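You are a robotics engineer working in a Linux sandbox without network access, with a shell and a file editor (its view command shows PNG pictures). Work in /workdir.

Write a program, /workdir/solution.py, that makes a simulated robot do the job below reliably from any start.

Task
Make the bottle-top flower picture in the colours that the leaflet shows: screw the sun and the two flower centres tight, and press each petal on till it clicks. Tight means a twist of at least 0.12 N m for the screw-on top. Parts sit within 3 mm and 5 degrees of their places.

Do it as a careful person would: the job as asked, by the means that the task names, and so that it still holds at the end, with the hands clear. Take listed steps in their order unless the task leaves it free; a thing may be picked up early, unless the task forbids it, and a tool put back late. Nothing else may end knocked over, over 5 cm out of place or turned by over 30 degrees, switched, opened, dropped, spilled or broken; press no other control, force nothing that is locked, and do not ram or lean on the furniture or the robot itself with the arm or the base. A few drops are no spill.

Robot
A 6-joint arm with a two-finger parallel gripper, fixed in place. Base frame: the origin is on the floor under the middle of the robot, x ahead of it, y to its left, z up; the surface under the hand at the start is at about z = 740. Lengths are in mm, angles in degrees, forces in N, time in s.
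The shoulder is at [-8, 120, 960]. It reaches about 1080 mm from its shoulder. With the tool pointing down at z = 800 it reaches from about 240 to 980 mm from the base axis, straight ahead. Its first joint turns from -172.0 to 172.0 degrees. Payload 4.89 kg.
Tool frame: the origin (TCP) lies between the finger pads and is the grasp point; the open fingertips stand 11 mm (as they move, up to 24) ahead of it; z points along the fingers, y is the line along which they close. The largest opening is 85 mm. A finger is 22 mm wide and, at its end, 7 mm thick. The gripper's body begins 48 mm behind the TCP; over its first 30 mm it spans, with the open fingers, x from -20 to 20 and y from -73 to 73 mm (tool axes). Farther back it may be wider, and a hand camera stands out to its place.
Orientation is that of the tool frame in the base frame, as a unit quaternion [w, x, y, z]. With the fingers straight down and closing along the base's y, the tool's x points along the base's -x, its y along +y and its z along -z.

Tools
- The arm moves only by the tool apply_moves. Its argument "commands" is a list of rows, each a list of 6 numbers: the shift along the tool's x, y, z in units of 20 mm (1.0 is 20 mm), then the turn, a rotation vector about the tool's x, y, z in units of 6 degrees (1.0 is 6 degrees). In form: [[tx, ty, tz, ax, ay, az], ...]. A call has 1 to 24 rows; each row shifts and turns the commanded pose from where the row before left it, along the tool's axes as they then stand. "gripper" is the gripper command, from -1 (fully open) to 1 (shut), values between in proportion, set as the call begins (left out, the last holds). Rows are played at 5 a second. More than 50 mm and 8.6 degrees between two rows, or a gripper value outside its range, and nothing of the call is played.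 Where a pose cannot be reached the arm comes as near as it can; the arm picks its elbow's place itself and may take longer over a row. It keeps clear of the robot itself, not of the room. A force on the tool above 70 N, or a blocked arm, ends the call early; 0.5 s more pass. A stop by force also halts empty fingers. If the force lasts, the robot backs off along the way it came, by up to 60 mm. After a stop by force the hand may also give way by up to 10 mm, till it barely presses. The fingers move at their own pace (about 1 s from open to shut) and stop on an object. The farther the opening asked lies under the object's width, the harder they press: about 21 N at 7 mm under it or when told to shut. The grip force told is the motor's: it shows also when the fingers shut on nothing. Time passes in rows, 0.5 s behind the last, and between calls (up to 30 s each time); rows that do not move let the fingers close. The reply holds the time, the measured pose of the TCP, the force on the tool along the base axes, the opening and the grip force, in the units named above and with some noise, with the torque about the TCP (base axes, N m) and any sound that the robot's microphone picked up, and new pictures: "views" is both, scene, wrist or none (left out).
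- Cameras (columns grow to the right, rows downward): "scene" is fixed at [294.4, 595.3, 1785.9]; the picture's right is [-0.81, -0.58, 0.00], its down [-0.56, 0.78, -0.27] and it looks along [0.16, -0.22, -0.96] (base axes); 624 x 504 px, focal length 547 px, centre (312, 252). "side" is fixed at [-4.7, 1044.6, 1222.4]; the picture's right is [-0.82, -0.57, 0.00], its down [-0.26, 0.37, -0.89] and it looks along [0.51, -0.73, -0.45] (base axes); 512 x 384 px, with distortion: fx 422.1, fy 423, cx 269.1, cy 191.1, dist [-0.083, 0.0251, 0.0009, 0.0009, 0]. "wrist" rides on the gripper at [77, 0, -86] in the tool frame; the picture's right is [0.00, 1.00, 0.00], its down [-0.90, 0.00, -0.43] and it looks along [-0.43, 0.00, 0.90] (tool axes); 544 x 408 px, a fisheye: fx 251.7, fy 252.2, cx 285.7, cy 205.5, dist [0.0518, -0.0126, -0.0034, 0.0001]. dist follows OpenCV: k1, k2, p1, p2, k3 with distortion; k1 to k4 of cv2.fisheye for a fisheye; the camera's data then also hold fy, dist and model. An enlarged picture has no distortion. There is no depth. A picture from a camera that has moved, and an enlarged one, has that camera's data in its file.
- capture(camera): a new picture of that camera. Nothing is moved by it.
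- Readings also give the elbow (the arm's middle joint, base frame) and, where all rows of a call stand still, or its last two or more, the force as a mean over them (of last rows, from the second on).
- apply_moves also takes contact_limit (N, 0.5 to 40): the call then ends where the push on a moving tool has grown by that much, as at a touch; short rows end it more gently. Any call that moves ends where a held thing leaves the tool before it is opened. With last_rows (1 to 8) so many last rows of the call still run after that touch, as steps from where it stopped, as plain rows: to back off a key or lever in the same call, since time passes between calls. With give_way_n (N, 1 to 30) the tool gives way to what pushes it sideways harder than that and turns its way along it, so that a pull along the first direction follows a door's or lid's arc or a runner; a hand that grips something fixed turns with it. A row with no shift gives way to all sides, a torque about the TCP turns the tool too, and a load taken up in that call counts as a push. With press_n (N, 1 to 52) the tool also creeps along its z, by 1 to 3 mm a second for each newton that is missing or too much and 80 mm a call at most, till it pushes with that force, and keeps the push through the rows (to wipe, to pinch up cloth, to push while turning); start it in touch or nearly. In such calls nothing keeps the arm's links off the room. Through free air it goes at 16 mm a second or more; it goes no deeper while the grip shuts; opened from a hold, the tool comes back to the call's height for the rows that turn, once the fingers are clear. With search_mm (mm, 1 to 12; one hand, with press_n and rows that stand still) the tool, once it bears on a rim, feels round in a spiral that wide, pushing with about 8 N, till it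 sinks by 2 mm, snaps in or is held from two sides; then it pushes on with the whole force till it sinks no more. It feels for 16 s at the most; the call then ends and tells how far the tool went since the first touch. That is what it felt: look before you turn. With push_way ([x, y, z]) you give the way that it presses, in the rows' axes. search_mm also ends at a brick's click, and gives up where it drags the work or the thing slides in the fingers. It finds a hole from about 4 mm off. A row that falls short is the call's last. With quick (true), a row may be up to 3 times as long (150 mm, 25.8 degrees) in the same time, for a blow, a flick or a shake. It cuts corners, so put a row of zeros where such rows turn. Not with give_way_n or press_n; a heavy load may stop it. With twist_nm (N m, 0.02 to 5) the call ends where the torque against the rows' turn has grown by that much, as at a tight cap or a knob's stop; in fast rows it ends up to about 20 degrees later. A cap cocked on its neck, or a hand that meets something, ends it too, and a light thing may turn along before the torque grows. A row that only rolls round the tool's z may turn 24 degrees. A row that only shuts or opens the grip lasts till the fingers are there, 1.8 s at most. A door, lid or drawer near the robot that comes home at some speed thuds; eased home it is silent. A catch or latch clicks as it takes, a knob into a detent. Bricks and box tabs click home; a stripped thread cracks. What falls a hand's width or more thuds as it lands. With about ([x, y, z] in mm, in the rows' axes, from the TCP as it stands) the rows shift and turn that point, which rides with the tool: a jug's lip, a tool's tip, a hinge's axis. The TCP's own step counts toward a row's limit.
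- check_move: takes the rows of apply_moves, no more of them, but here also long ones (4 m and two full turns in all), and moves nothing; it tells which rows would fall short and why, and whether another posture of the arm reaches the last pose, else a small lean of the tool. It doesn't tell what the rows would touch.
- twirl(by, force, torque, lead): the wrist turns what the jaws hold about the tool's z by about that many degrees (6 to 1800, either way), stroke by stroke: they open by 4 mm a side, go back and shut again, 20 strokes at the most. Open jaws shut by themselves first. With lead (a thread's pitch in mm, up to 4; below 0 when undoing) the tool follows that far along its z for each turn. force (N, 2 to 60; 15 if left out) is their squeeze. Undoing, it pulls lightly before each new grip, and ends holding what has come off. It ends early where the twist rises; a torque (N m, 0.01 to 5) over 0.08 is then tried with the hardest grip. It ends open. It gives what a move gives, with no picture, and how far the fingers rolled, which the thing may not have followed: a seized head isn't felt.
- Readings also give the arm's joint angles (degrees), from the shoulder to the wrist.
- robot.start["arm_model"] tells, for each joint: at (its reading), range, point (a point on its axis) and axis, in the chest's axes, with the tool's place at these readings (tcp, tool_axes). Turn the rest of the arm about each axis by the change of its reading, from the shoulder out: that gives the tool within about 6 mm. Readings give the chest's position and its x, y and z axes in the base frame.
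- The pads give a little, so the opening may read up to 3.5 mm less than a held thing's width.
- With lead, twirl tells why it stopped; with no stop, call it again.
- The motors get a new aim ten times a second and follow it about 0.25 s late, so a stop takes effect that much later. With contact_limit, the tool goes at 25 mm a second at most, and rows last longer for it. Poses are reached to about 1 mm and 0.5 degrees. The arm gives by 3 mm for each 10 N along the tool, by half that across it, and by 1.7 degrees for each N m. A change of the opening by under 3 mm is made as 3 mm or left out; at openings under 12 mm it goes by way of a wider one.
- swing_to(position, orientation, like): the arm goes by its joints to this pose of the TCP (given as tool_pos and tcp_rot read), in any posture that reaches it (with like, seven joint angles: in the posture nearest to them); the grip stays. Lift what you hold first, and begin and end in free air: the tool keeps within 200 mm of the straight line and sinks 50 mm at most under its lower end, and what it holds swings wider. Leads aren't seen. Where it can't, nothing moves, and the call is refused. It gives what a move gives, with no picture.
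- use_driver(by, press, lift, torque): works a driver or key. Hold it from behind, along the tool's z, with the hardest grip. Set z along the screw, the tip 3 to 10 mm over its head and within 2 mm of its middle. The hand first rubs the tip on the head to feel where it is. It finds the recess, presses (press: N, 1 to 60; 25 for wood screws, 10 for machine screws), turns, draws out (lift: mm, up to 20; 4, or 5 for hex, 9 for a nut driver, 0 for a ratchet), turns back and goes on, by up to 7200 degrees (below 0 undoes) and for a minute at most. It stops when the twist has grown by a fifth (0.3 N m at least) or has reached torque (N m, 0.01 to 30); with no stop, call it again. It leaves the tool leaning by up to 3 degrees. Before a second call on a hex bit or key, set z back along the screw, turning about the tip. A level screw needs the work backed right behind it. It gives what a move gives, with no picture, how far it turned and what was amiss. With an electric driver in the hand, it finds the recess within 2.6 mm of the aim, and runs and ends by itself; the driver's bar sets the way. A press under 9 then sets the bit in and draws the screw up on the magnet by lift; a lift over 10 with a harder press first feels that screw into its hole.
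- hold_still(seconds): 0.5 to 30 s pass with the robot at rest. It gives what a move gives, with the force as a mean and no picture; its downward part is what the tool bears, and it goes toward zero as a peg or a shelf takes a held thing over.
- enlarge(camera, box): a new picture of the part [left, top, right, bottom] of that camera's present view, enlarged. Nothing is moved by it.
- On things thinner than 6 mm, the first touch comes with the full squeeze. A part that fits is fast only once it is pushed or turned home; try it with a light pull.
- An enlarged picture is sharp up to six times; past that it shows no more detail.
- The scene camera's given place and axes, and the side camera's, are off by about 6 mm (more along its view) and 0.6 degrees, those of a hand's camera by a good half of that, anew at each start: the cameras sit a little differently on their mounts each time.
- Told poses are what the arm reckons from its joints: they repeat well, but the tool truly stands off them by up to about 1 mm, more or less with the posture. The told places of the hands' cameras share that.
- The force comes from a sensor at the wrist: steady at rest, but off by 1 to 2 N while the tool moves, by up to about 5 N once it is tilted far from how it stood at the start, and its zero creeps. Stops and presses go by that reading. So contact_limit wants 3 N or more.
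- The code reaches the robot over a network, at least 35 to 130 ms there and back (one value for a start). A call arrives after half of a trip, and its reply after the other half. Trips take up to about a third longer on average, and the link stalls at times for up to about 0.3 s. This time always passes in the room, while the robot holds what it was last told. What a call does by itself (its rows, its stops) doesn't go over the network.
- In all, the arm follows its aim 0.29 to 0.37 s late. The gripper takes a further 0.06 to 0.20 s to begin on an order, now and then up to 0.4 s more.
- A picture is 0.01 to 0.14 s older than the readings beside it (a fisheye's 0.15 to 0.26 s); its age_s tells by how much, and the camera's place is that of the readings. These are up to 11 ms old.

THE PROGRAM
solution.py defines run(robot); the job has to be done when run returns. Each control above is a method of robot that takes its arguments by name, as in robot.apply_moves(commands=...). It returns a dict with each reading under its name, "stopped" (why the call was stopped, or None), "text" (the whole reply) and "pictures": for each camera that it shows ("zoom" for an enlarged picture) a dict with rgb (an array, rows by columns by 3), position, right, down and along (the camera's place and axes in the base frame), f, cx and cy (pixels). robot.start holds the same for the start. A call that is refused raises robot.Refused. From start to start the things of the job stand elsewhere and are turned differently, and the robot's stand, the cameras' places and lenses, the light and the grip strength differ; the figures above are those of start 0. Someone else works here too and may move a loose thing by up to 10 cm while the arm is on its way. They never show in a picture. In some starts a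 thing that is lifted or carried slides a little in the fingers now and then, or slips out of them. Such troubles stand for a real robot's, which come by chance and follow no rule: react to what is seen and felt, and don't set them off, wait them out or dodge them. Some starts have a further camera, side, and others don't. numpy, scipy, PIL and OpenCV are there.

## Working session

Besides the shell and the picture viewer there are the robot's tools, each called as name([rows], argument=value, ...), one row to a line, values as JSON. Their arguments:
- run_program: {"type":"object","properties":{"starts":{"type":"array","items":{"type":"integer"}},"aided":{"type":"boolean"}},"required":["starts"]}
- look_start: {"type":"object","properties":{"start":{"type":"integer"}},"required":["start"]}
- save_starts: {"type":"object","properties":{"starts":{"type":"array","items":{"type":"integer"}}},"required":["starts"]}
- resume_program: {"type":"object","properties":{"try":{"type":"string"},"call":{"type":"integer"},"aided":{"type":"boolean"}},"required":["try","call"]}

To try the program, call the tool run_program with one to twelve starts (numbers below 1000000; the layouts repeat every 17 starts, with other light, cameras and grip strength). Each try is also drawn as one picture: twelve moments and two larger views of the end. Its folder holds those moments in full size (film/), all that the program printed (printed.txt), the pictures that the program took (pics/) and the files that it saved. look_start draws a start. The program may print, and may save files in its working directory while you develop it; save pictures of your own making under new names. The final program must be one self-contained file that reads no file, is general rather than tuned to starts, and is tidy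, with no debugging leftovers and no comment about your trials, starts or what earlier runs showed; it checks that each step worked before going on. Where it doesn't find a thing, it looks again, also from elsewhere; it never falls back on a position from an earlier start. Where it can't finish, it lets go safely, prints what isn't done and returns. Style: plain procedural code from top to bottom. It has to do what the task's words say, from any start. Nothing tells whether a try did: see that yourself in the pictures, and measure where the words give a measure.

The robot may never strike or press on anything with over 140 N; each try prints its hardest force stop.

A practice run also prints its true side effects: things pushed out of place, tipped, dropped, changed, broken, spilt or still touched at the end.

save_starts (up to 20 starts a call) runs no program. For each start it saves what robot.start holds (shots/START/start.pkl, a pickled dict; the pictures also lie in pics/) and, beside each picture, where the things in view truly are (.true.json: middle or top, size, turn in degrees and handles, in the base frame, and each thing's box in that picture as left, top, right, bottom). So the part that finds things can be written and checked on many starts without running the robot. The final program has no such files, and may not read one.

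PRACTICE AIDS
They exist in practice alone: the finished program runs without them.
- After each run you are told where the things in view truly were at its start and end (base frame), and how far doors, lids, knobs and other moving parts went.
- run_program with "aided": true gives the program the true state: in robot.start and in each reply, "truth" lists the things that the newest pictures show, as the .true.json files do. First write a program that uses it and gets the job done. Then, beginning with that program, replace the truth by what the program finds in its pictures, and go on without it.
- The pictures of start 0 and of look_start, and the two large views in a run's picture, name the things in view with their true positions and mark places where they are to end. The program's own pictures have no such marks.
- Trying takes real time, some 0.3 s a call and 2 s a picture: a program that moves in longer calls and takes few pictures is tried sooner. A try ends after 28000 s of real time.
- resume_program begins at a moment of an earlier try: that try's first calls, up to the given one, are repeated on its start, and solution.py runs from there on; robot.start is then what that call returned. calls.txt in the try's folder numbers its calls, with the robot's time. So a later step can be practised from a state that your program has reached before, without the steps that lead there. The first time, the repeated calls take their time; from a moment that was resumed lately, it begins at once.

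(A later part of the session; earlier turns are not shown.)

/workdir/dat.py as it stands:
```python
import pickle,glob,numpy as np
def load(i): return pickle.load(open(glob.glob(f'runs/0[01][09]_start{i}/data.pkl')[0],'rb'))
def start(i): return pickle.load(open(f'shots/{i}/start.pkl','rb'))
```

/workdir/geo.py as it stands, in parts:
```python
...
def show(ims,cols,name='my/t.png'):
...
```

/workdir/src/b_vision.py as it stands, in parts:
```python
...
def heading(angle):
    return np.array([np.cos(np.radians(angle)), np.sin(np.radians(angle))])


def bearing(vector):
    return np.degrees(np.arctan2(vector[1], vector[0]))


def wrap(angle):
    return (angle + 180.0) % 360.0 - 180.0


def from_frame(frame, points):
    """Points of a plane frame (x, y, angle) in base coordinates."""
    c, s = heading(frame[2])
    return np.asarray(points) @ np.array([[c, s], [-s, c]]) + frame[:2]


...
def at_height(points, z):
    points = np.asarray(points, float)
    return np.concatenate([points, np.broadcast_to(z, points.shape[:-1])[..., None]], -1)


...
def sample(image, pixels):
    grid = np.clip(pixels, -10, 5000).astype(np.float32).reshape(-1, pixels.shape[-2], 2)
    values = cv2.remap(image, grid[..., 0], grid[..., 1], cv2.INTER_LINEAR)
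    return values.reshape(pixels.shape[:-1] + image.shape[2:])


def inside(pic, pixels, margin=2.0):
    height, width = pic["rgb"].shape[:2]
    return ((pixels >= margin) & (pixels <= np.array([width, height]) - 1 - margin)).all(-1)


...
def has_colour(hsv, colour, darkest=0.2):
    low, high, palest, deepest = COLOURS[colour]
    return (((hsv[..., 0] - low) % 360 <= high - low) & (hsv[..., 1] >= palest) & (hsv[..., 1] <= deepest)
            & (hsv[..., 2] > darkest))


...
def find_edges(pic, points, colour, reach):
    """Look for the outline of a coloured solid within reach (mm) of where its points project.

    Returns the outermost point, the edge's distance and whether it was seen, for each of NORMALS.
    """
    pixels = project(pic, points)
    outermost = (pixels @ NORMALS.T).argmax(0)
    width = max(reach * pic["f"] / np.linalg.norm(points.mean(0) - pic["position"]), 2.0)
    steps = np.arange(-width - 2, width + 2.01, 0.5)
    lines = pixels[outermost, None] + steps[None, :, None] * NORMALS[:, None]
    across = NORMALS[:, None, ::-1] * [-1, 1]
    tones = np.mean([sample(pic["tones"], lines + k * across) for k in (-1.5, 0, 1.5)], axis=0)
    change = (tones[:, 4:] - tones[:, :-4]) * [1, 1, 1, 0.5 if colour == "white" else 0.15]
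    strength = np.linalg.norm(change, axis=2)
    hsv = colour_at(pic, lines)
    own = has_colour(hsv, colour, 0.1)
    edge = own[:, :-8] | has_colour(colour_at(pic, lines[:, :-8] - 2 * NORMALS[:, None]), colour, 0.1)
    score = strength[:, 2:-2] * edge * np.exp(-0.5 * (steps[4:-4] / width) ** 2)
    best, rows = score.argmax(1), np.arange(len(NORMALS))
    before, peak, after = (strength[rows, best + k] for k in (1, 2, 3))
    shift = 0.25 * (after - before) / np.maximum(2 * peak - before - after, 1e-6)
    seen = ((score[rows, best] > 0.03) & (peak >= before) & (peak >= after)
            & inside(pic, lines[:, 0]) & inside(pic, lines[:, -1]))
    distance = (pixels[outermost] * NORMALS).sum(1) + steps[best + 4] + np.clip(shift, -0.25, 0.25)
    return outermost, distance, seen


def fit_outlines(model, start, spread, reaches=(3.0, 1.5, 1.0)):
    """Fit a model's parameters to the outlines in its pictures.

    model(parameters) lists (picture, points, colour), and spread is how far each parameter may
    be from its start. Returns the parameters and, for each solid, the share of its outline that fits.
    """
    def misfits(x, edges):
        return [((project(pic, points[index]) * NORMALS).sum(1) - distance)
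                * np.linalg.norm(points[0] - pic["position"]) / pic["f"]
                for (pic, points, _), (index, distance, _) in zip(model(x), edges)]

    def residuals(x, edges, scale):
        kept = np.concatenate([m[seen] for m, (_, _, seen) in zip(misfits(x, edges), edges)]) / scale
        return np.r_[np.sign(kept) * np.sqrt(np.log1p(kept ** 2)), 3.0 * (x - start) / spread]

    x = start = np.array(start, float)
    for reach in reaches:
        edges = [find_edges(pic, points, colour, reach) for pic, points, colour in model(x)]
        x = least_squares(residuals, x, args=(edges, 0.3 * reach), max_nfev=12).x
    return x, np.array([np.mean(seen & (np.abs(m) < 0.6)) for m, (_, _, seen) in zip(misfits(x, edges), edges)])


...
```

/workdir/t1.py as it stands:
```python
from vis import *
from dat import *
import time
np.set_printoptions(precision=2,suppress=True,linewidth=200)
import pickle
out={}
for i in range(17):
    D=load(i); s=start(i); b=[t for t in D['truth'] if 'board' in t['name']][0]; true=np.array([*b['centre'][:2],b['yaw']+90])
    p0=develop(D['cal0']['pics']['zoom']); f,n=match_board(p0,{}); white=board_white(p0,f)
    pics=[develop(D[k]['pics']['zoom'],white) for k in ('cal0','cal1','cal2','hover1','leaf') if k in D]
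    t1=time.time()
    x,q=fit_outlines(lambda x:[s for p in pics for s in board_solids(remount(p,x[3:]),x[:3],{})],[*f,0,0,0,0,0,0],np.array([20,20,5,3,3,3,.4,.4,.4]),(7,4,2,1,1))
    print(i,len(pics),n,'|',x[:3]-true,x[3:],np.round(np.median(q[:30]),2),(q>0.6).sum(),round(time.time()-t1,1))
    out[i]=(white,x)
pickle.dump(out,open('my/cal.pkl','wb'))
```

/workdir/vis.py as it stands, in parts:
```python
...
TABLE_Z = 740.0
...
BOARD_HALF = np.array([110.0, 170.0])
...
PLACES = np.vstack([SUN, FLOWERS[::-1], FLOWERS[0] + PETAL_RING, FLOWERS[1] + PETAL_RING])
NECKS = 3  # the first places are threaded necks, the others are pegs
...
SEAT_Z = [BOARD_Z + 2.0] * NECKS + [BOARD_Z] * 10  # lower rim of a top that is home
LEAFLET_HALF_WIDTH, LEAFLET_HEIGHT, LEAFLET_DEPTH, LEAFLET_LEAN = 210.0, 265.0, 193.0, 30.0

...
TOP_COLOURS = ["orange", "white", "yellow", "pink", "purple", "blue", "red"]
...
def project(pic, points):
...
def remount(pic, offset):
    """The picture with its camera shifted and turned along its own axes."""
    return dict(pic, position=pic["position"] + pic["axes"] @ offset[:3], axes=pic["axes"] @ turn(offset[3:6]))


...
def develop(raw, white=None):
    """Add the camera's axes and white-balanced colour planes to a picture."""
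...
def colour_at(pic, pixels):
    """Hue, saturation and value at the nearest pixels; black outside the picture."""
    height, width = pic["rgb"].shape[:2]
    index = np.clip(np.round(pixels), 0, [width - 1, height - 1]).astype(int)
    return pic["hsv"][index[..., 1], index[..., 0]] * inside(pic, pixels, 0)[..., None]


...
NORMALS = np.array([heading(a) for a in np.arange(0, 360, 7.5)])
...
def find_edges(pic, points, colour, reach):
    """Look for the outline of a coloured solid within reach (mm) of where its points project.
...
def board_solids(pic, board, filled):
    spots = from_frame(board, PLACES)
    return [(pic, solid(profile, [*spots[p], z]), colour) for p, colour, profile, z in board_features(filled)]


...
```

```bash
cd /workdir && cat > dbg.py <<'E'
from vis import *
def draw(pic,solids,reach=1.0,box=None,k=2):
    im=cv2.resize(pic['rgb'],None,fx=k,fy=k,interpolation=cv2.INTER_CUBIC)
    for p,pts,col in solids:
        idx,d,seen=find_edges(p,pts,col,reach)
        px=project(p,pts[idx]); e=px+NORMALS*(d-(px*NORMALS).sum(1))[:,None]
        for a,b,s in zip(px,e,seen):
            cv2.circle(im,tuple(np.round((a+.5)*k-.5).astype(int).tolist()),1,(0,0,255) if s else (255,0,0),-1)
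            if s: cv2.circle(im,tuple(np.round((b+.5)*k-.5).astype(int).tolist()),1,(0,255,0),-1)
    if box: im=im[box[1]*k:box[3]*k,box[0]*k:box[2]*k]
    return im
E
cat > t3.py <<'E'
from dbg import *
from dat import *
from geo import show
cal=pickle.load(open('my/cal.pkl','rb'))
ims=[]
for i in (2,15):
    D=load(i); white,x=cal[i]
    p=remount(develop(D['cal0']['pics']['zoom'],white),x[3:])
    ims.append(draw(p,board_solids(p,x[:3],{}),box=(100,130,330,360),k=3))
    print(white,[np.round(colour_at(p,project(p,pts[-1:]*0+pts[-90:].mean(0)))[0],2) for _,pts,_ in board_solids(p,x[:3],{})][:3])
show(ims,2)
E
python3 t3.py
```

```text
[196. 202. 198.] [array([28.66,  0.5 ,  0.77], dtype=float32), array([32.46,  0.42,  0.9 ], dtype=float32), array([31.13,  0.43,  0.92], dtype=float32)]
[168. 172. 165.] [array([29.09,  0.52,  0.78], dtype=float32), array([32.21,  0.45,  0.89], dtype=float32), array([31.05,  0.44,  0.9 ], dtype=float32)]
```

View /workdir/my/t.png

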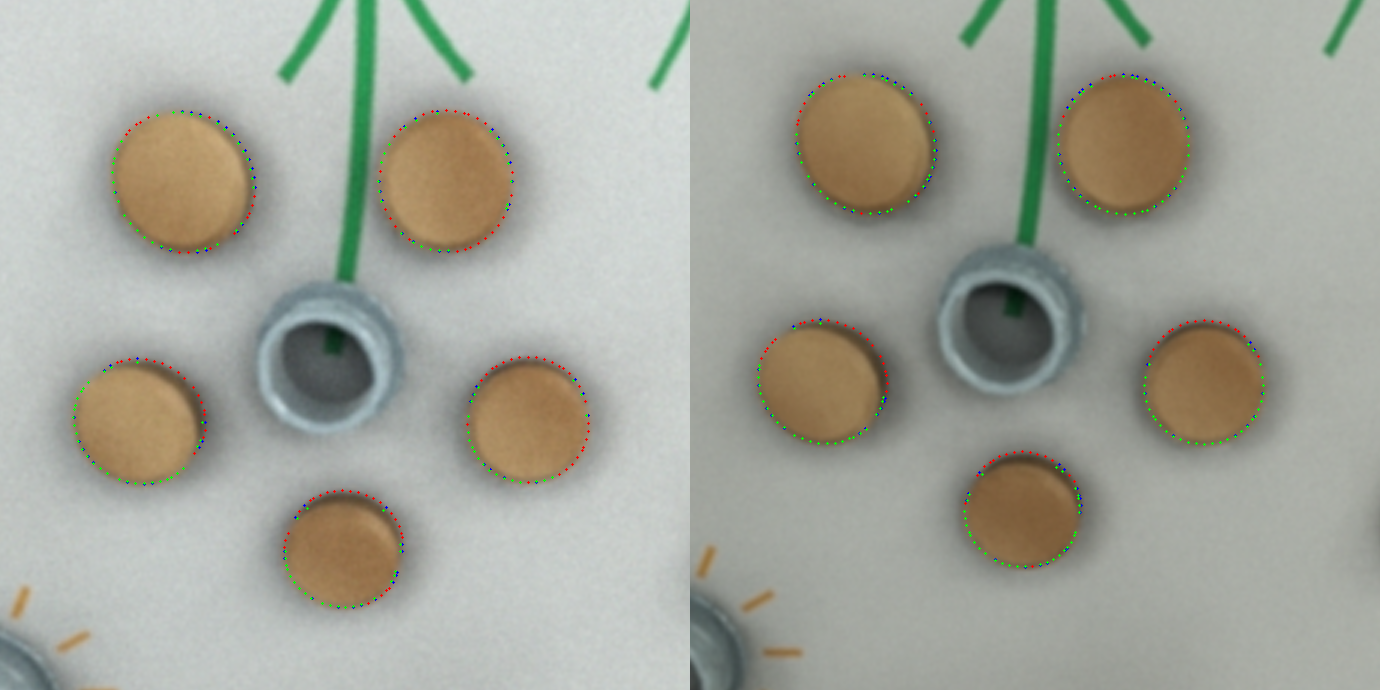

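```bash
cd /workdir && python3 - <<'E'
s=open('src/b_vision.py').read()
old=s[s.index("    width = max(reach * pic"):s.index("def fit_outlines")]
new='''    width = max(reach * pic["f"] / np.linalg.norm(points.mean(0) - pic["position"]), 3.0)
    steps = np.arange(-width - 1.5, width + 1.51, 0.5)
    lines = pixels[outermost, None] + steps[None, :, None] * NORMALS[:, None]
    across = NORMALS[:, None, ::-1] * [-1, 1]
    tones = np.mean([sample(pic["tones"], lines + k * across) for k in (-1.5, 0, 1.5)], axis=0)
    change = (tones[:, 4:] - tones[:, :-4]) * [1, 1, 1, 0.6 if colour == "white" else 0.25]
    strength = np.linalg.norm(change, axis=2)
    before, peak, after = strength[:, :-2], strength[:, 1:-1], strength[:, 2:]
    own = np.any([has_colour(colour_at(pic, lines[:, 3:-3] - k * NORMALS[:, None]), colour, 0.1)
                  for k in (2, 4, 7)], axis=0)
    score = peak * (own & (peak >= before) & (peak >= after)) * np.exp(-0.5 * (steps[3:-3] / width) ** 2)
    place = steps[3:-3] + 0.25 * (after - before) / np.maximum(2 * peak - before - after, 1e-6)
    best = np.arange(len(NORMALS)), score.argmax(1)
    seen = (score[best] > 0.025) & inside(pic, lines[:, 0]) & inside(pic, lines[:, -1])
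    return outermost, (pixels[outermost] * NORMALS).sum(1) + np.where(seen, place[best], 0.0), seen


'''
open('src/b_vision.py','w').write(s.replace(old,new))
E
cat src/a_head.py src/b_vision.py > vis.py; sed -i 's/20,20,5,3,3,3,/20,20,5,3,3,6,/' t1.py; python3 t1.py; python3 t3.py
```

```text
0 5 10 | [ 0.14 -0.04  0.05] [-0.52 -2.43  1.39  0.24  0.07 -0.28] 1.0 35 1.0
1 5 10 | [-0.99 -0.55 -0.04] [-1.45  1.39 -1.34 -0.16 -0.01 -0.22] 0.98 32 1.1
2 5 10 | [ 0.53 -1.53 -0.02] [-1.23 -2.81  0.62  0.67 -0.05  0.19] 0.69 27 1.4
3 4 10 | [-0.82 -0.31 -0.14] [-1.27 -1.41  3.5   0.03 -0.4   0.13] 1.0 29 0.8
4 4 10 | [-0.54 -0.5   0.05] [ 0.58 -0.23  5.06 -0.25 -0.25  0.34] 1.0 28 0.9
5 5 10 | [ 0.14 -0.74 -0.04] [ 3.26 -3.91 -2.08 -0.25 -0.13  0.21] 0.8 30 1.5
6 4 10 | [ 0.52 -0.77 -0.1 ] [-3.27 -2.52  5.51 -0.12 -0.11  0.1 ] 1.0 30 0.9
7 5 10 | [ 0.88 -1.42 -0.15] [ 3.67  0.08 -2.29 -0.05  0.34 -0.06] 1.0 35 1.1
8 5 10 | [ 1.13  0.19 -0.1 ] [-1.93 -0.08  2.46  0.2  -0.47 -0.02] 1.0 33 1.2
9 5 10 | [ 0.49 -2.09 -0.13] [-2.63  1.77  3.71 -0.11 -0.16  0.13] 1.0 33 1.1
10 5 10 | [ 0.06 -1.35 -0.04] [ 1.84 -0.49 -5.67 -0.08  0.04  0.43] 1.0 35 1.1
11 5 10 | [ 0.36 -1.59 -0.01] [-0.03  2.06  0.3  -0.05  0.04  0.23] 1.0 33 1.1
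12 4 10 | [-0.32 -0.32 -0.24] [ 2.34  2.14 -1.86  0.05 -0.05  0.57] 0.93 27 1.1
13 5 10 | [-2.18  0.44 -0.15] [ -1.46  -2.49 -10.63  -0.07  -0.    -0.1 ] 1.0 34 1.3
14 5 10 | [ 0.41 -2.37 -0.25] [-1.69 -5.14 -3.39 -0.13  0.4   0.06] 0.73 26 1.5
15 5 10 | [-1.33 -0.44 -0.01] [ 0.92  1.84 -3.65  0.11  0.3   0.1 ] 0.71 26 1.5
16 5 10 | [-0.56 -1.79  0.06] [ 1.71 -2.62  2.24  0.05 -0.23 -0.17] 0.79 28 1.4
[196. 202. 198.] [array([28.69,  0.51,  0.77], dtype=float32), array([32.99,  0.42,  0.9 ], dtype=float32), array([31.13,  0.43,  0.92], dtype=float32)]
[168. 172. 165.] [array([29.09,  0.52,  0.78], dtype=float32), array([32.21,  0.45,  0.89], dtype=float32), array([31.05,  0.44,  0.9 ], dtype=float32)]
```

View /workdir/my/t.png

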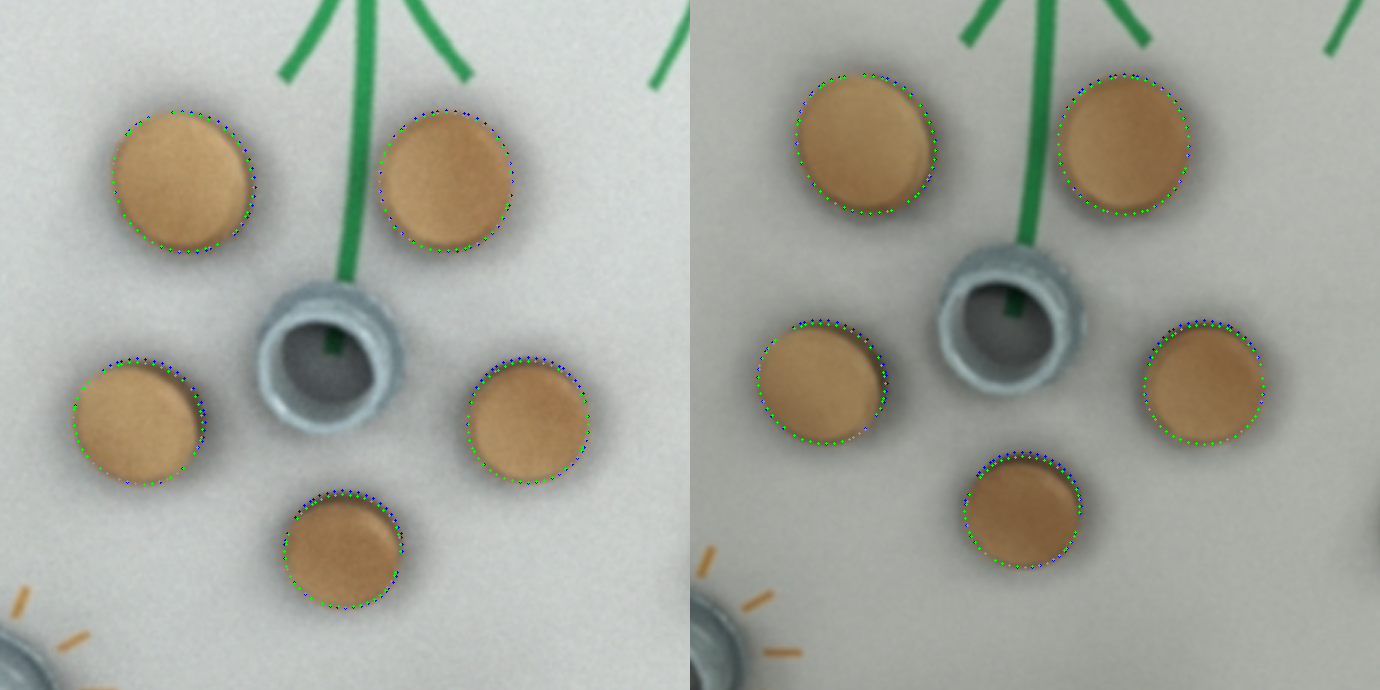

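```bash
cd /workdir && grep -h -i -E "heard|rolled|stopp" runs/00[4-8]_start0/printed.txt | cut -c1-420 | awk 'NR%3==1' | head -24; python3 - <<'E'
from dat import *
for i in range(17):
    s=start(i); print(i,s['tool_pos'],s['tcp_rot'],s['chest position'],s['arm_model']['point'][0],s['joint angles'][::6],list(s['pictures']),np.round(s['pictures']['scene']['position']))
E
```

```text
touch 85 time_s: 17.8 | tool_pos: [400.7, 349.7, 751.4] | tcp_rot: [0.0, -0.001, 1.0, 0.001] | force: [-0.2, 0.6, 0.9] | torque: [-0.09, -0.01, 0.01] | grip_width: 85.1 | grasp_force: 0.1 | stopped in row 13: the force on the tool changed by as much as was asked; the commanded pose now lies on the row's line, as far along as the tool got
touch 36 time_s: 38.5 | tool_pos: [400.3, 349.9, 763.6] | tcp_rot: [-0.001, -0.001, 1.0, -0.003] | force: [0.1, -0.2, 0.7] | torque: [0.02, 0.02, 0.01] | grip_width: 36.3 | grasp_force: 0.1 | stopped in row 6: the force on the tool changed by as much as was asked; the commanded pose now lies on the row's line, as far along as the tool got
touch time_s: 67.8 | tool_pos: [617.6, 446.5, 795.9] | tcp_rot: [-0.003, 0.002, 1.0, -0.001] | force: [-1.3, 0.4, 0.7] | torque: [-0.07, 0.01, 0.04] | grip_width: 29.7 | grasp_force: 21.1 | stopped in row 18: the force on the tool changed by as much as was asked; the commanded pose now lies on the row's line, as far along as the tool got
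twirl time_s: 142.5 | tool_pos: [617.0, 446.5, 791.4] | tcp_rot: [-0.003, -0.41, 0.912, 0.0] | force: [-0.1, -0.1, 0.0] | mean force: [-0.06, -0.13, 0.09] | torque: [0.02, -0.01, 0.0] | grip_width: 45.2 | grasp_force: 0.1 | fingers rolled: 1.0 | strokes: 2 | stopped: the twist at the wrist rose to the torque asked for
touch (0, 1.5) time_s: 85.6 | tool_pos: [583.5, 472.8, 796.2] | tcp_rot: [-0.002, 0.0, 1.0, -0.003] | force: [-0.2, -0.3, 0.1] | torque: [-0.01, 0.01, 0.01] | grip_width: 29.7 | grasp_force: 21.2 | stopped in row 4: the force on the tool changed by as much as was asked; the commanded pose now lies on the row's line, as far along as the tool got
touch (0, 2.5) time_s: 153.7 | tool_pos: [599.6, 354.6, 799.2] | tcp_rot: [-0.001, 0.0, 1.0, -0.002] | force: [-0.5, 0.1, 0.8] | torque: [0.0, -0.08, 0.03] | grip_width: 30.0 | grasp_force: 21.0 | stopped in row 7: the force on the tool changed by as much as was asked; the commanded pose now lies on the row's line, as far along as the tool got
    time_s: 227.5 | tool_pos: [661.1, 446.2, 796.2] | tcp_rot: [0.001, 0.0, 1.0, 0.0] | force: [-6.0, -3.5, 29.5] | mean force: [-6.18, -3.17, 29.11] | torque: [-0.04, 0.29, 0.01] | grip_width: 0.0 | grasp_force: 10.9 | heard: snap
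touch (630, 310) time_s: 282.7 | tool_pos: [629.1, 310.0, 796.7] | tcp_rot: [0.0, 0.0, 1.0, 0.001] | force: [0.7, 0.2, 0.7] | torque: [-0.02, 0.07, 0.02] | grip_width: 0.0 | grasp_force: 11.0 | stopped in row 8: the force on the tool changed by as much as was asked; the commanded pose now lies on the row's line, as far along as the tool got
0 [324.8, 306.6, 994.2] [0.0, -0.001, 1.0, 0.001] [-0.0, -0.0, 960.0] [60.0, 0.0, 0.0] [29.8, 29.7] ['scene', 'wrist', 'side'] [ 294.  595. 1786.]
1 [554.6, 76.5, 1036.6] [0.0, -0.001, 1.0, -0.001] [-0.1, -0.1, 960.1] [60.0, 0.0, 0.0] [-6.7, -6.8] ['scene', 'wrist', 'side'] [ 280.  441. 1798.]
2 [360.0, 337.6, 1028.3] [0.0, 0.0, 1.0, 0.0] [-0.0, 0.2, 960.1] [60.0, 0.0, 0.0] [31.1, 31.1] ['scene', 'wrist', 'side'] [ 387.  293. 1834.]
3 [500.6, 125.9, 1075.0] [-0.001, -0.001, 1.0, 0.0] [0.0, 0.0, 960.0] [60.0, 0.0, 0.0] [-1.1, -1.1] ['scene', 'wrist', 'side'] [ 217.  526. 1825.]
4 [197.5, 588.9, 1009.9] [0.001, 0.0, 1.0, 0.0] [0.0, -0.1, 960.0] [60.0, 0.0, 0.0] [64.1, 64.0] ['scene', 'wrist', 'side'] [ 644.  276. 1866.]
5 [177.5, 593.8, 989.7] [-0.001, -0.001, 1.0, 0.0] [-0.1, 0.2, 959.9] [60.0, 0.0, 0.0] [66.0, 65.9] ['scene', 'wrist', 'side'] [ 561.  365. 1869.]
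6 [573.6, 90.2, 996.1] [0.0, 0.0, 1.0, 0.0] [0.0, 0.0, 960.1] [60.0, 0.0, 0.0] [-4.9, -4.9] ['scene', 'wrist', 'side'] [ 693.  113. 1771.]
7 [259.5, 377.7, 1018.0] [0.0, 0.0, 1.0, 0.0] [-0.1, -0.0, 959.9] [60.0, 0.0, 0.0] [43.9, 43.9] ['scene', 'wrist', 'side'] [ 333.  504. 1823.]
8 [478.2, 207.2, 1062.3] [0.001, 0.0, 1.0, 0.001] [-0.0, -0.1, 960.0] [60.0, 0.0, 0.0] [9.6, 9.6] ['scene', 'wrist', 'side'] [ 263.  654. 1766.]
9 [227.6, 388.8, 1054.9] [0.001, 0.0, 1.0, 0.0] [-0.1, -0.0, 960.0] [60.0, 0.0, 0.0] [48.2, 48.2] ['scene', 'wrist', 'side'] [ 659.  377. 1803.]
10 [291.5, 518.1, 1006.6] [0.0, 0.0, 1.0, 0.0] [-0.0, 0.1, 959.8] [60.0, 0.0, 0.0] [52.2, 52.2] ['scene', 'wrist', 'side'] [ 341.  256. 1804.]
11 [534.7, -151.6, 1037.8] [0.0, -0.001, 1.0, 0.0] [0.0, -0.0, 960.1] [60.0, 0.0, 0.0] [-33.3, -33.4] ['scene', 'wrist', 'side'] [ 917. -234. 1806.]
12 [278.8, 335.6, 1029.0] [-0.001, -0.001, 1.0, 0.0] [0.1, -0.0, 960.0] [60.0, 0.0, 0.0] [37.3, 37.3] ['scene', 'wrist', 'side'] [ 114.  337. 2179.]
13 [521.3, -125.9, 1038.9] [0.0, 0.002, 1.0, 0.001] [0.0, 0.1, 960.1] [60.0, 0.0, 0.0] [-31.6, -31.4] ['scene', 'wrist', 'side'] [ 119. -436. 1845.]
14 [507.3, 222.2, 1017.4] [-0.001, 0.0, 1.0, 0.0] [0.0, -0.0, 959.9] [60.0, 0.0, 0.0] [10.9, 10.9] ['scene', 'wrist', 'side'] [ 400.  607. 1736.]
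15 [557.7, 64.1, 991.0] [-0.002, -0.001, 1.0, -0.001] [-0.0, -0.0, 959.9] [60.0, 0.0, 0.0] [-8.1, -8.2] ['scene', 'wrist', 'side'] [ 228.  358. 1814.]
16 [560.7, -0.0, 1075.2] [0.001, 0.0, 1.0, 0.0] [-0.1, 0.1, 959.9] [60.0, 0.0, 0.0] [-15.5, -15.5] ['scene', 'wrist', 'side'] [ 462.   90. 1865.]
```

```bash
cd /workdir && sed -i 's/210.0, 265.0, 193.0, 30.0/210.0, 265.0, 193.0, 27.0/' src/a_head.py && cat > src/c_leaflet.py <<'E'


# ---------------------------------------------------------------- the leaflet

def on_leaflet(leaflet, points):
    """Base coordinates of points (up, left) of the leaflet's face, from the middle of its lower edge."""
    rise, recede = heading(LEAFLET_LEAN)
    return at_height(from_frame(leaflet, points * [recede, 1.0]), TABLE_Z + points[..., 0] * rise)


def locate_leaflet(pic, board):
    """The leaflet's frame, from the line between its paper and the table; None if that isn't clear."""
    paper = has_colour(pic["hsv"], "white", 0.4).astype(np.float32) - has_colour(pic["hsv"], "table", 0.1)
    rim = np.array([(0.0, y, 1, 0) for y in np.linspace(-195, 195, 14)]
                   + [(up, side * LEAFLET_HALF_WIDTH, 0, -side) for side in (1, -1) for up in range(15, 80, 12)])
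    probes = np.array([[rim[:, :2] + sign * gap * rim[:, 2:] for gap in (4.0, 11.0)] for sign in (1, -1)])
    best = np.array([BOARD_HALF[0] + 110.0, 0.0, 0.0])
    for step, span in (((10.0, 14.0, 3.0), (10, 14, 8)), ((2.5, 3.0, 0.6), (4, 5, 4))):
        trials = best + step * np.array(list(itertools.product(*[range(-n, n + 1) for n in span])))
        frames = np.c_[from_frame(board, trials[:, :2]), board[2] + trials[:, 2]]
        seen = sample(paper, project(pic, [on_leaflet(frame, probes).reshape(-1, 3) for frame in frames]))
        seen = seen.reshape(len(frames), 2, 2, -1)
        contrast = np.minimum(seen[:, 0], -seen[:, 1]).mean(1)
        winner = contrast.sum(1).argmax()
        best = trials[winner]
    lower, left, right = (part.mean() for part in np.split(contrast[winner], [14, 20]))
    return frames[winner] if lower > 0.45 and max(left, right) > 0.45 else None


def read_leaflet(pic, leaflet):
    """The colour of each place in a finished picture on the leaflet; None if none is wholly in view."""
    grid = np.stack(np.meshgrid(np.arange(0, 290, 0.5), np.arange(-210, 210, 0.5), indexing="ij"), -1)
    face = colour_at(pic, project(pic, on_leaflet(leaflet, grid)))
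    masks = np.array([has_colour(face, colour, 0.5 if colour == "white" else 0.2) for colour in TOP_COLOURS])
    dots = []
    for mask in masks[np.array(TOP_COLOURS) != "white"].astype(np.uint8):
        _, _, stats, middles = cv2.connectedComponentsWithStats(
            cv2.morphologyEx(mask, cv2.MORPH_OPEN, np.ones((7, 7), np.uint8)))
        dots += [middle[::-1] for middle, area in zip(middles, stats[:, 4]) if 100 < area < 1100]
    dots = np.array(dots).reshape(-1, 2)
    left, right = NECKS, NECKS + 5
    fits = []
    for a, b in itertools.permutations(dots, 2):
        scale = np.linalg.norm(a - b) / np.linalg.norm(PLACES[left] - PLACES[right])
        angle = wrap(bearing(a - b) - bearing(PLACES[left] - PLACES[right]))
        if not 0.45 < scale < 1.3 or abs(angle) > 15:
            continue
        spots = from_frame([*a, angle], scale * (PLACES - PLACES[left]))
        for _ in range(3):
            gaps = np.linalg.norm(spots[:, None] - dots, axis=2) / scale
            near = gaps.min(1) < 17.0
            terms = at_height(PLACES, 1.0)
            if near.sum() >= 6:
                spots = terms @ np.linalg.lstsq(terms[near], dots[gaps.argmin(1)][near], rcond=None)[0]
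        if np.sum(gaps.min(1) < 7.0) >= len(PLACES) - 3:
            fits.append((np.median(gaps.min(1)), scale, spots))
    for _, scale, spots in sorted(fits, key=lambda fit: fit[0]):
        patches = spots[:, None] + scale * np.vstack([r * NORMALS for r in (2.0, 5.0, 8.0)])
        rows, columns = np.clip(patches, 0, np.array(face.shape[:2]) - 1).astype(int).transpose(2, 0, 1)
        votes = masks[:, rows, columns].mean(2)
        if votes.max(0).min() > 0.6:
            return [TOP_COLOURS[k] for k in votes.argmax(0)]
    return None
E
cat src/a_head.py src/b_vision.py src/c_leaflet.py > vis.py
cat > t4.py <<'E'
from vis import *
from dat import *
import time
np.set_printoptions(precision=1,suppress=True,linewidth=200)
cal=pickle.load(open('my/cal.pkl','rb'))
for i in range(17):
    D=load(i); white,x=cal[i]; L=[t for t in D['truth'] if 'leaflet' in t['name']][0]
    f=np.array([*L['centre'][:2],L['yaw']+90]); f[:2]=from_frame(f,[-96.5,0])
    o=[]
    for k in ('first','leaf','cal0'):
        t=time.time()
        p=remount(develop(D[k]['pics']['wrist'],white),x[3:]); l=locate_leaflet(p,x[:3]); o.append(None if l is None else l-f)
        c=read_leaflet(p,f); o.append(c and ''.join(s[:2] for s in c))
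    print(i,*o,round(time.time()-t,1))
E
python3 t4.py
```

```text
0 None orwhyepupipupupireblrerebl [ 0.5  4.2 -0.5] None [0.5 1.2 0.7] orwhyepupipupupireblrerebl 0.4
1 [-2.5  1.   0.2] orwhyepupipupupireblrerebl [-2.5  2.   0.2] orwhyepupipupupireblrerebl None None 0.4
2 None None [-1.5 -1.3  0.4] None None orwhyepupipupupireblrerebl 0.4
3 None orwhyepupipupupireblrerebl [-0.8  0.6  0.9] None [-0.8  0.6  0.3] orwhyepupipupupireblrerebl 0.4
4 [-0.3  4.4  0.2] orwhyepupipupupireblrerebl [-0.3 -1.6  0.8] None [ 2.2  7.4 -0.4] orwhyepupipupupireblrerebl 0.4
5 [ 0.1 -0.9  0.6] None [-2.4  2.1 -0. ] None [ 0.1 -0.9  0.6] orwhyepupipupupireblrerebl 0.4
6 None orwhyepupipupupireblrerebl [ 0.  -0.7  0.9] None [ 0.  -0.7  0.3] orwhyepupipupupireblrerebl 0.4
7 [-0.7 -0.2 -0.5] orwhyepupipupupireblrerebl [-0.7 -0.2  0.1] orwhyepupipupupireblrerebl [ 4.3 -3.3 -0.5] orwhyepupipupupireblrerebl 0.4
8 [ 1.   1.2 -0.3] orwhyepupipupupireblrerebl [1.  1.2 0.3] orwhyepupipupupireblrerebl [ 1.  -1.8 -0.3] None 0.4
9 None orwhyepupipupupireblrerebl None orwhyepupipupupireblrerebl None orwhyepupipupupireblrerebl 0.4
10 [-1.   0.2  0.2] orwhyepupipupupireblrerebl [-1.   1.2  0.2] None None None 0.4
11 [ 1.7 -2.7 -0.6] orwhyepupipupupireblrerebl [-0.8  0.3 -0.6] None None None 0.4
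12 [-0.3  0.4 -0.4] orwhyepupipupupireblrerebl [-0.3  0.4  0.2] None None None 0.4
13 [-1.8 -0.8  0.5] orwhyepupipupupireblrerebl [-3.2 -2.2  1.7] None [-2.8  1.7  0.5] orwhyepupipupupireblrerebl 0.4
14 None None [-1.  -1.2  0.4] None [-1.  -4.2  0.4] orwhyepupipupupireblrerebl 0.4
15 None None None None [ 1.2 -3.1  1. ] orwhyepupipupupireblrerebl 0.4
16 [-1.2  0.3  0.1] orwhyepupipupupireblrerebl [-1.2  0.3  0.7] None [3.8 5.3 0.7] orwhyepupipupupireblrerebl 0.4
```

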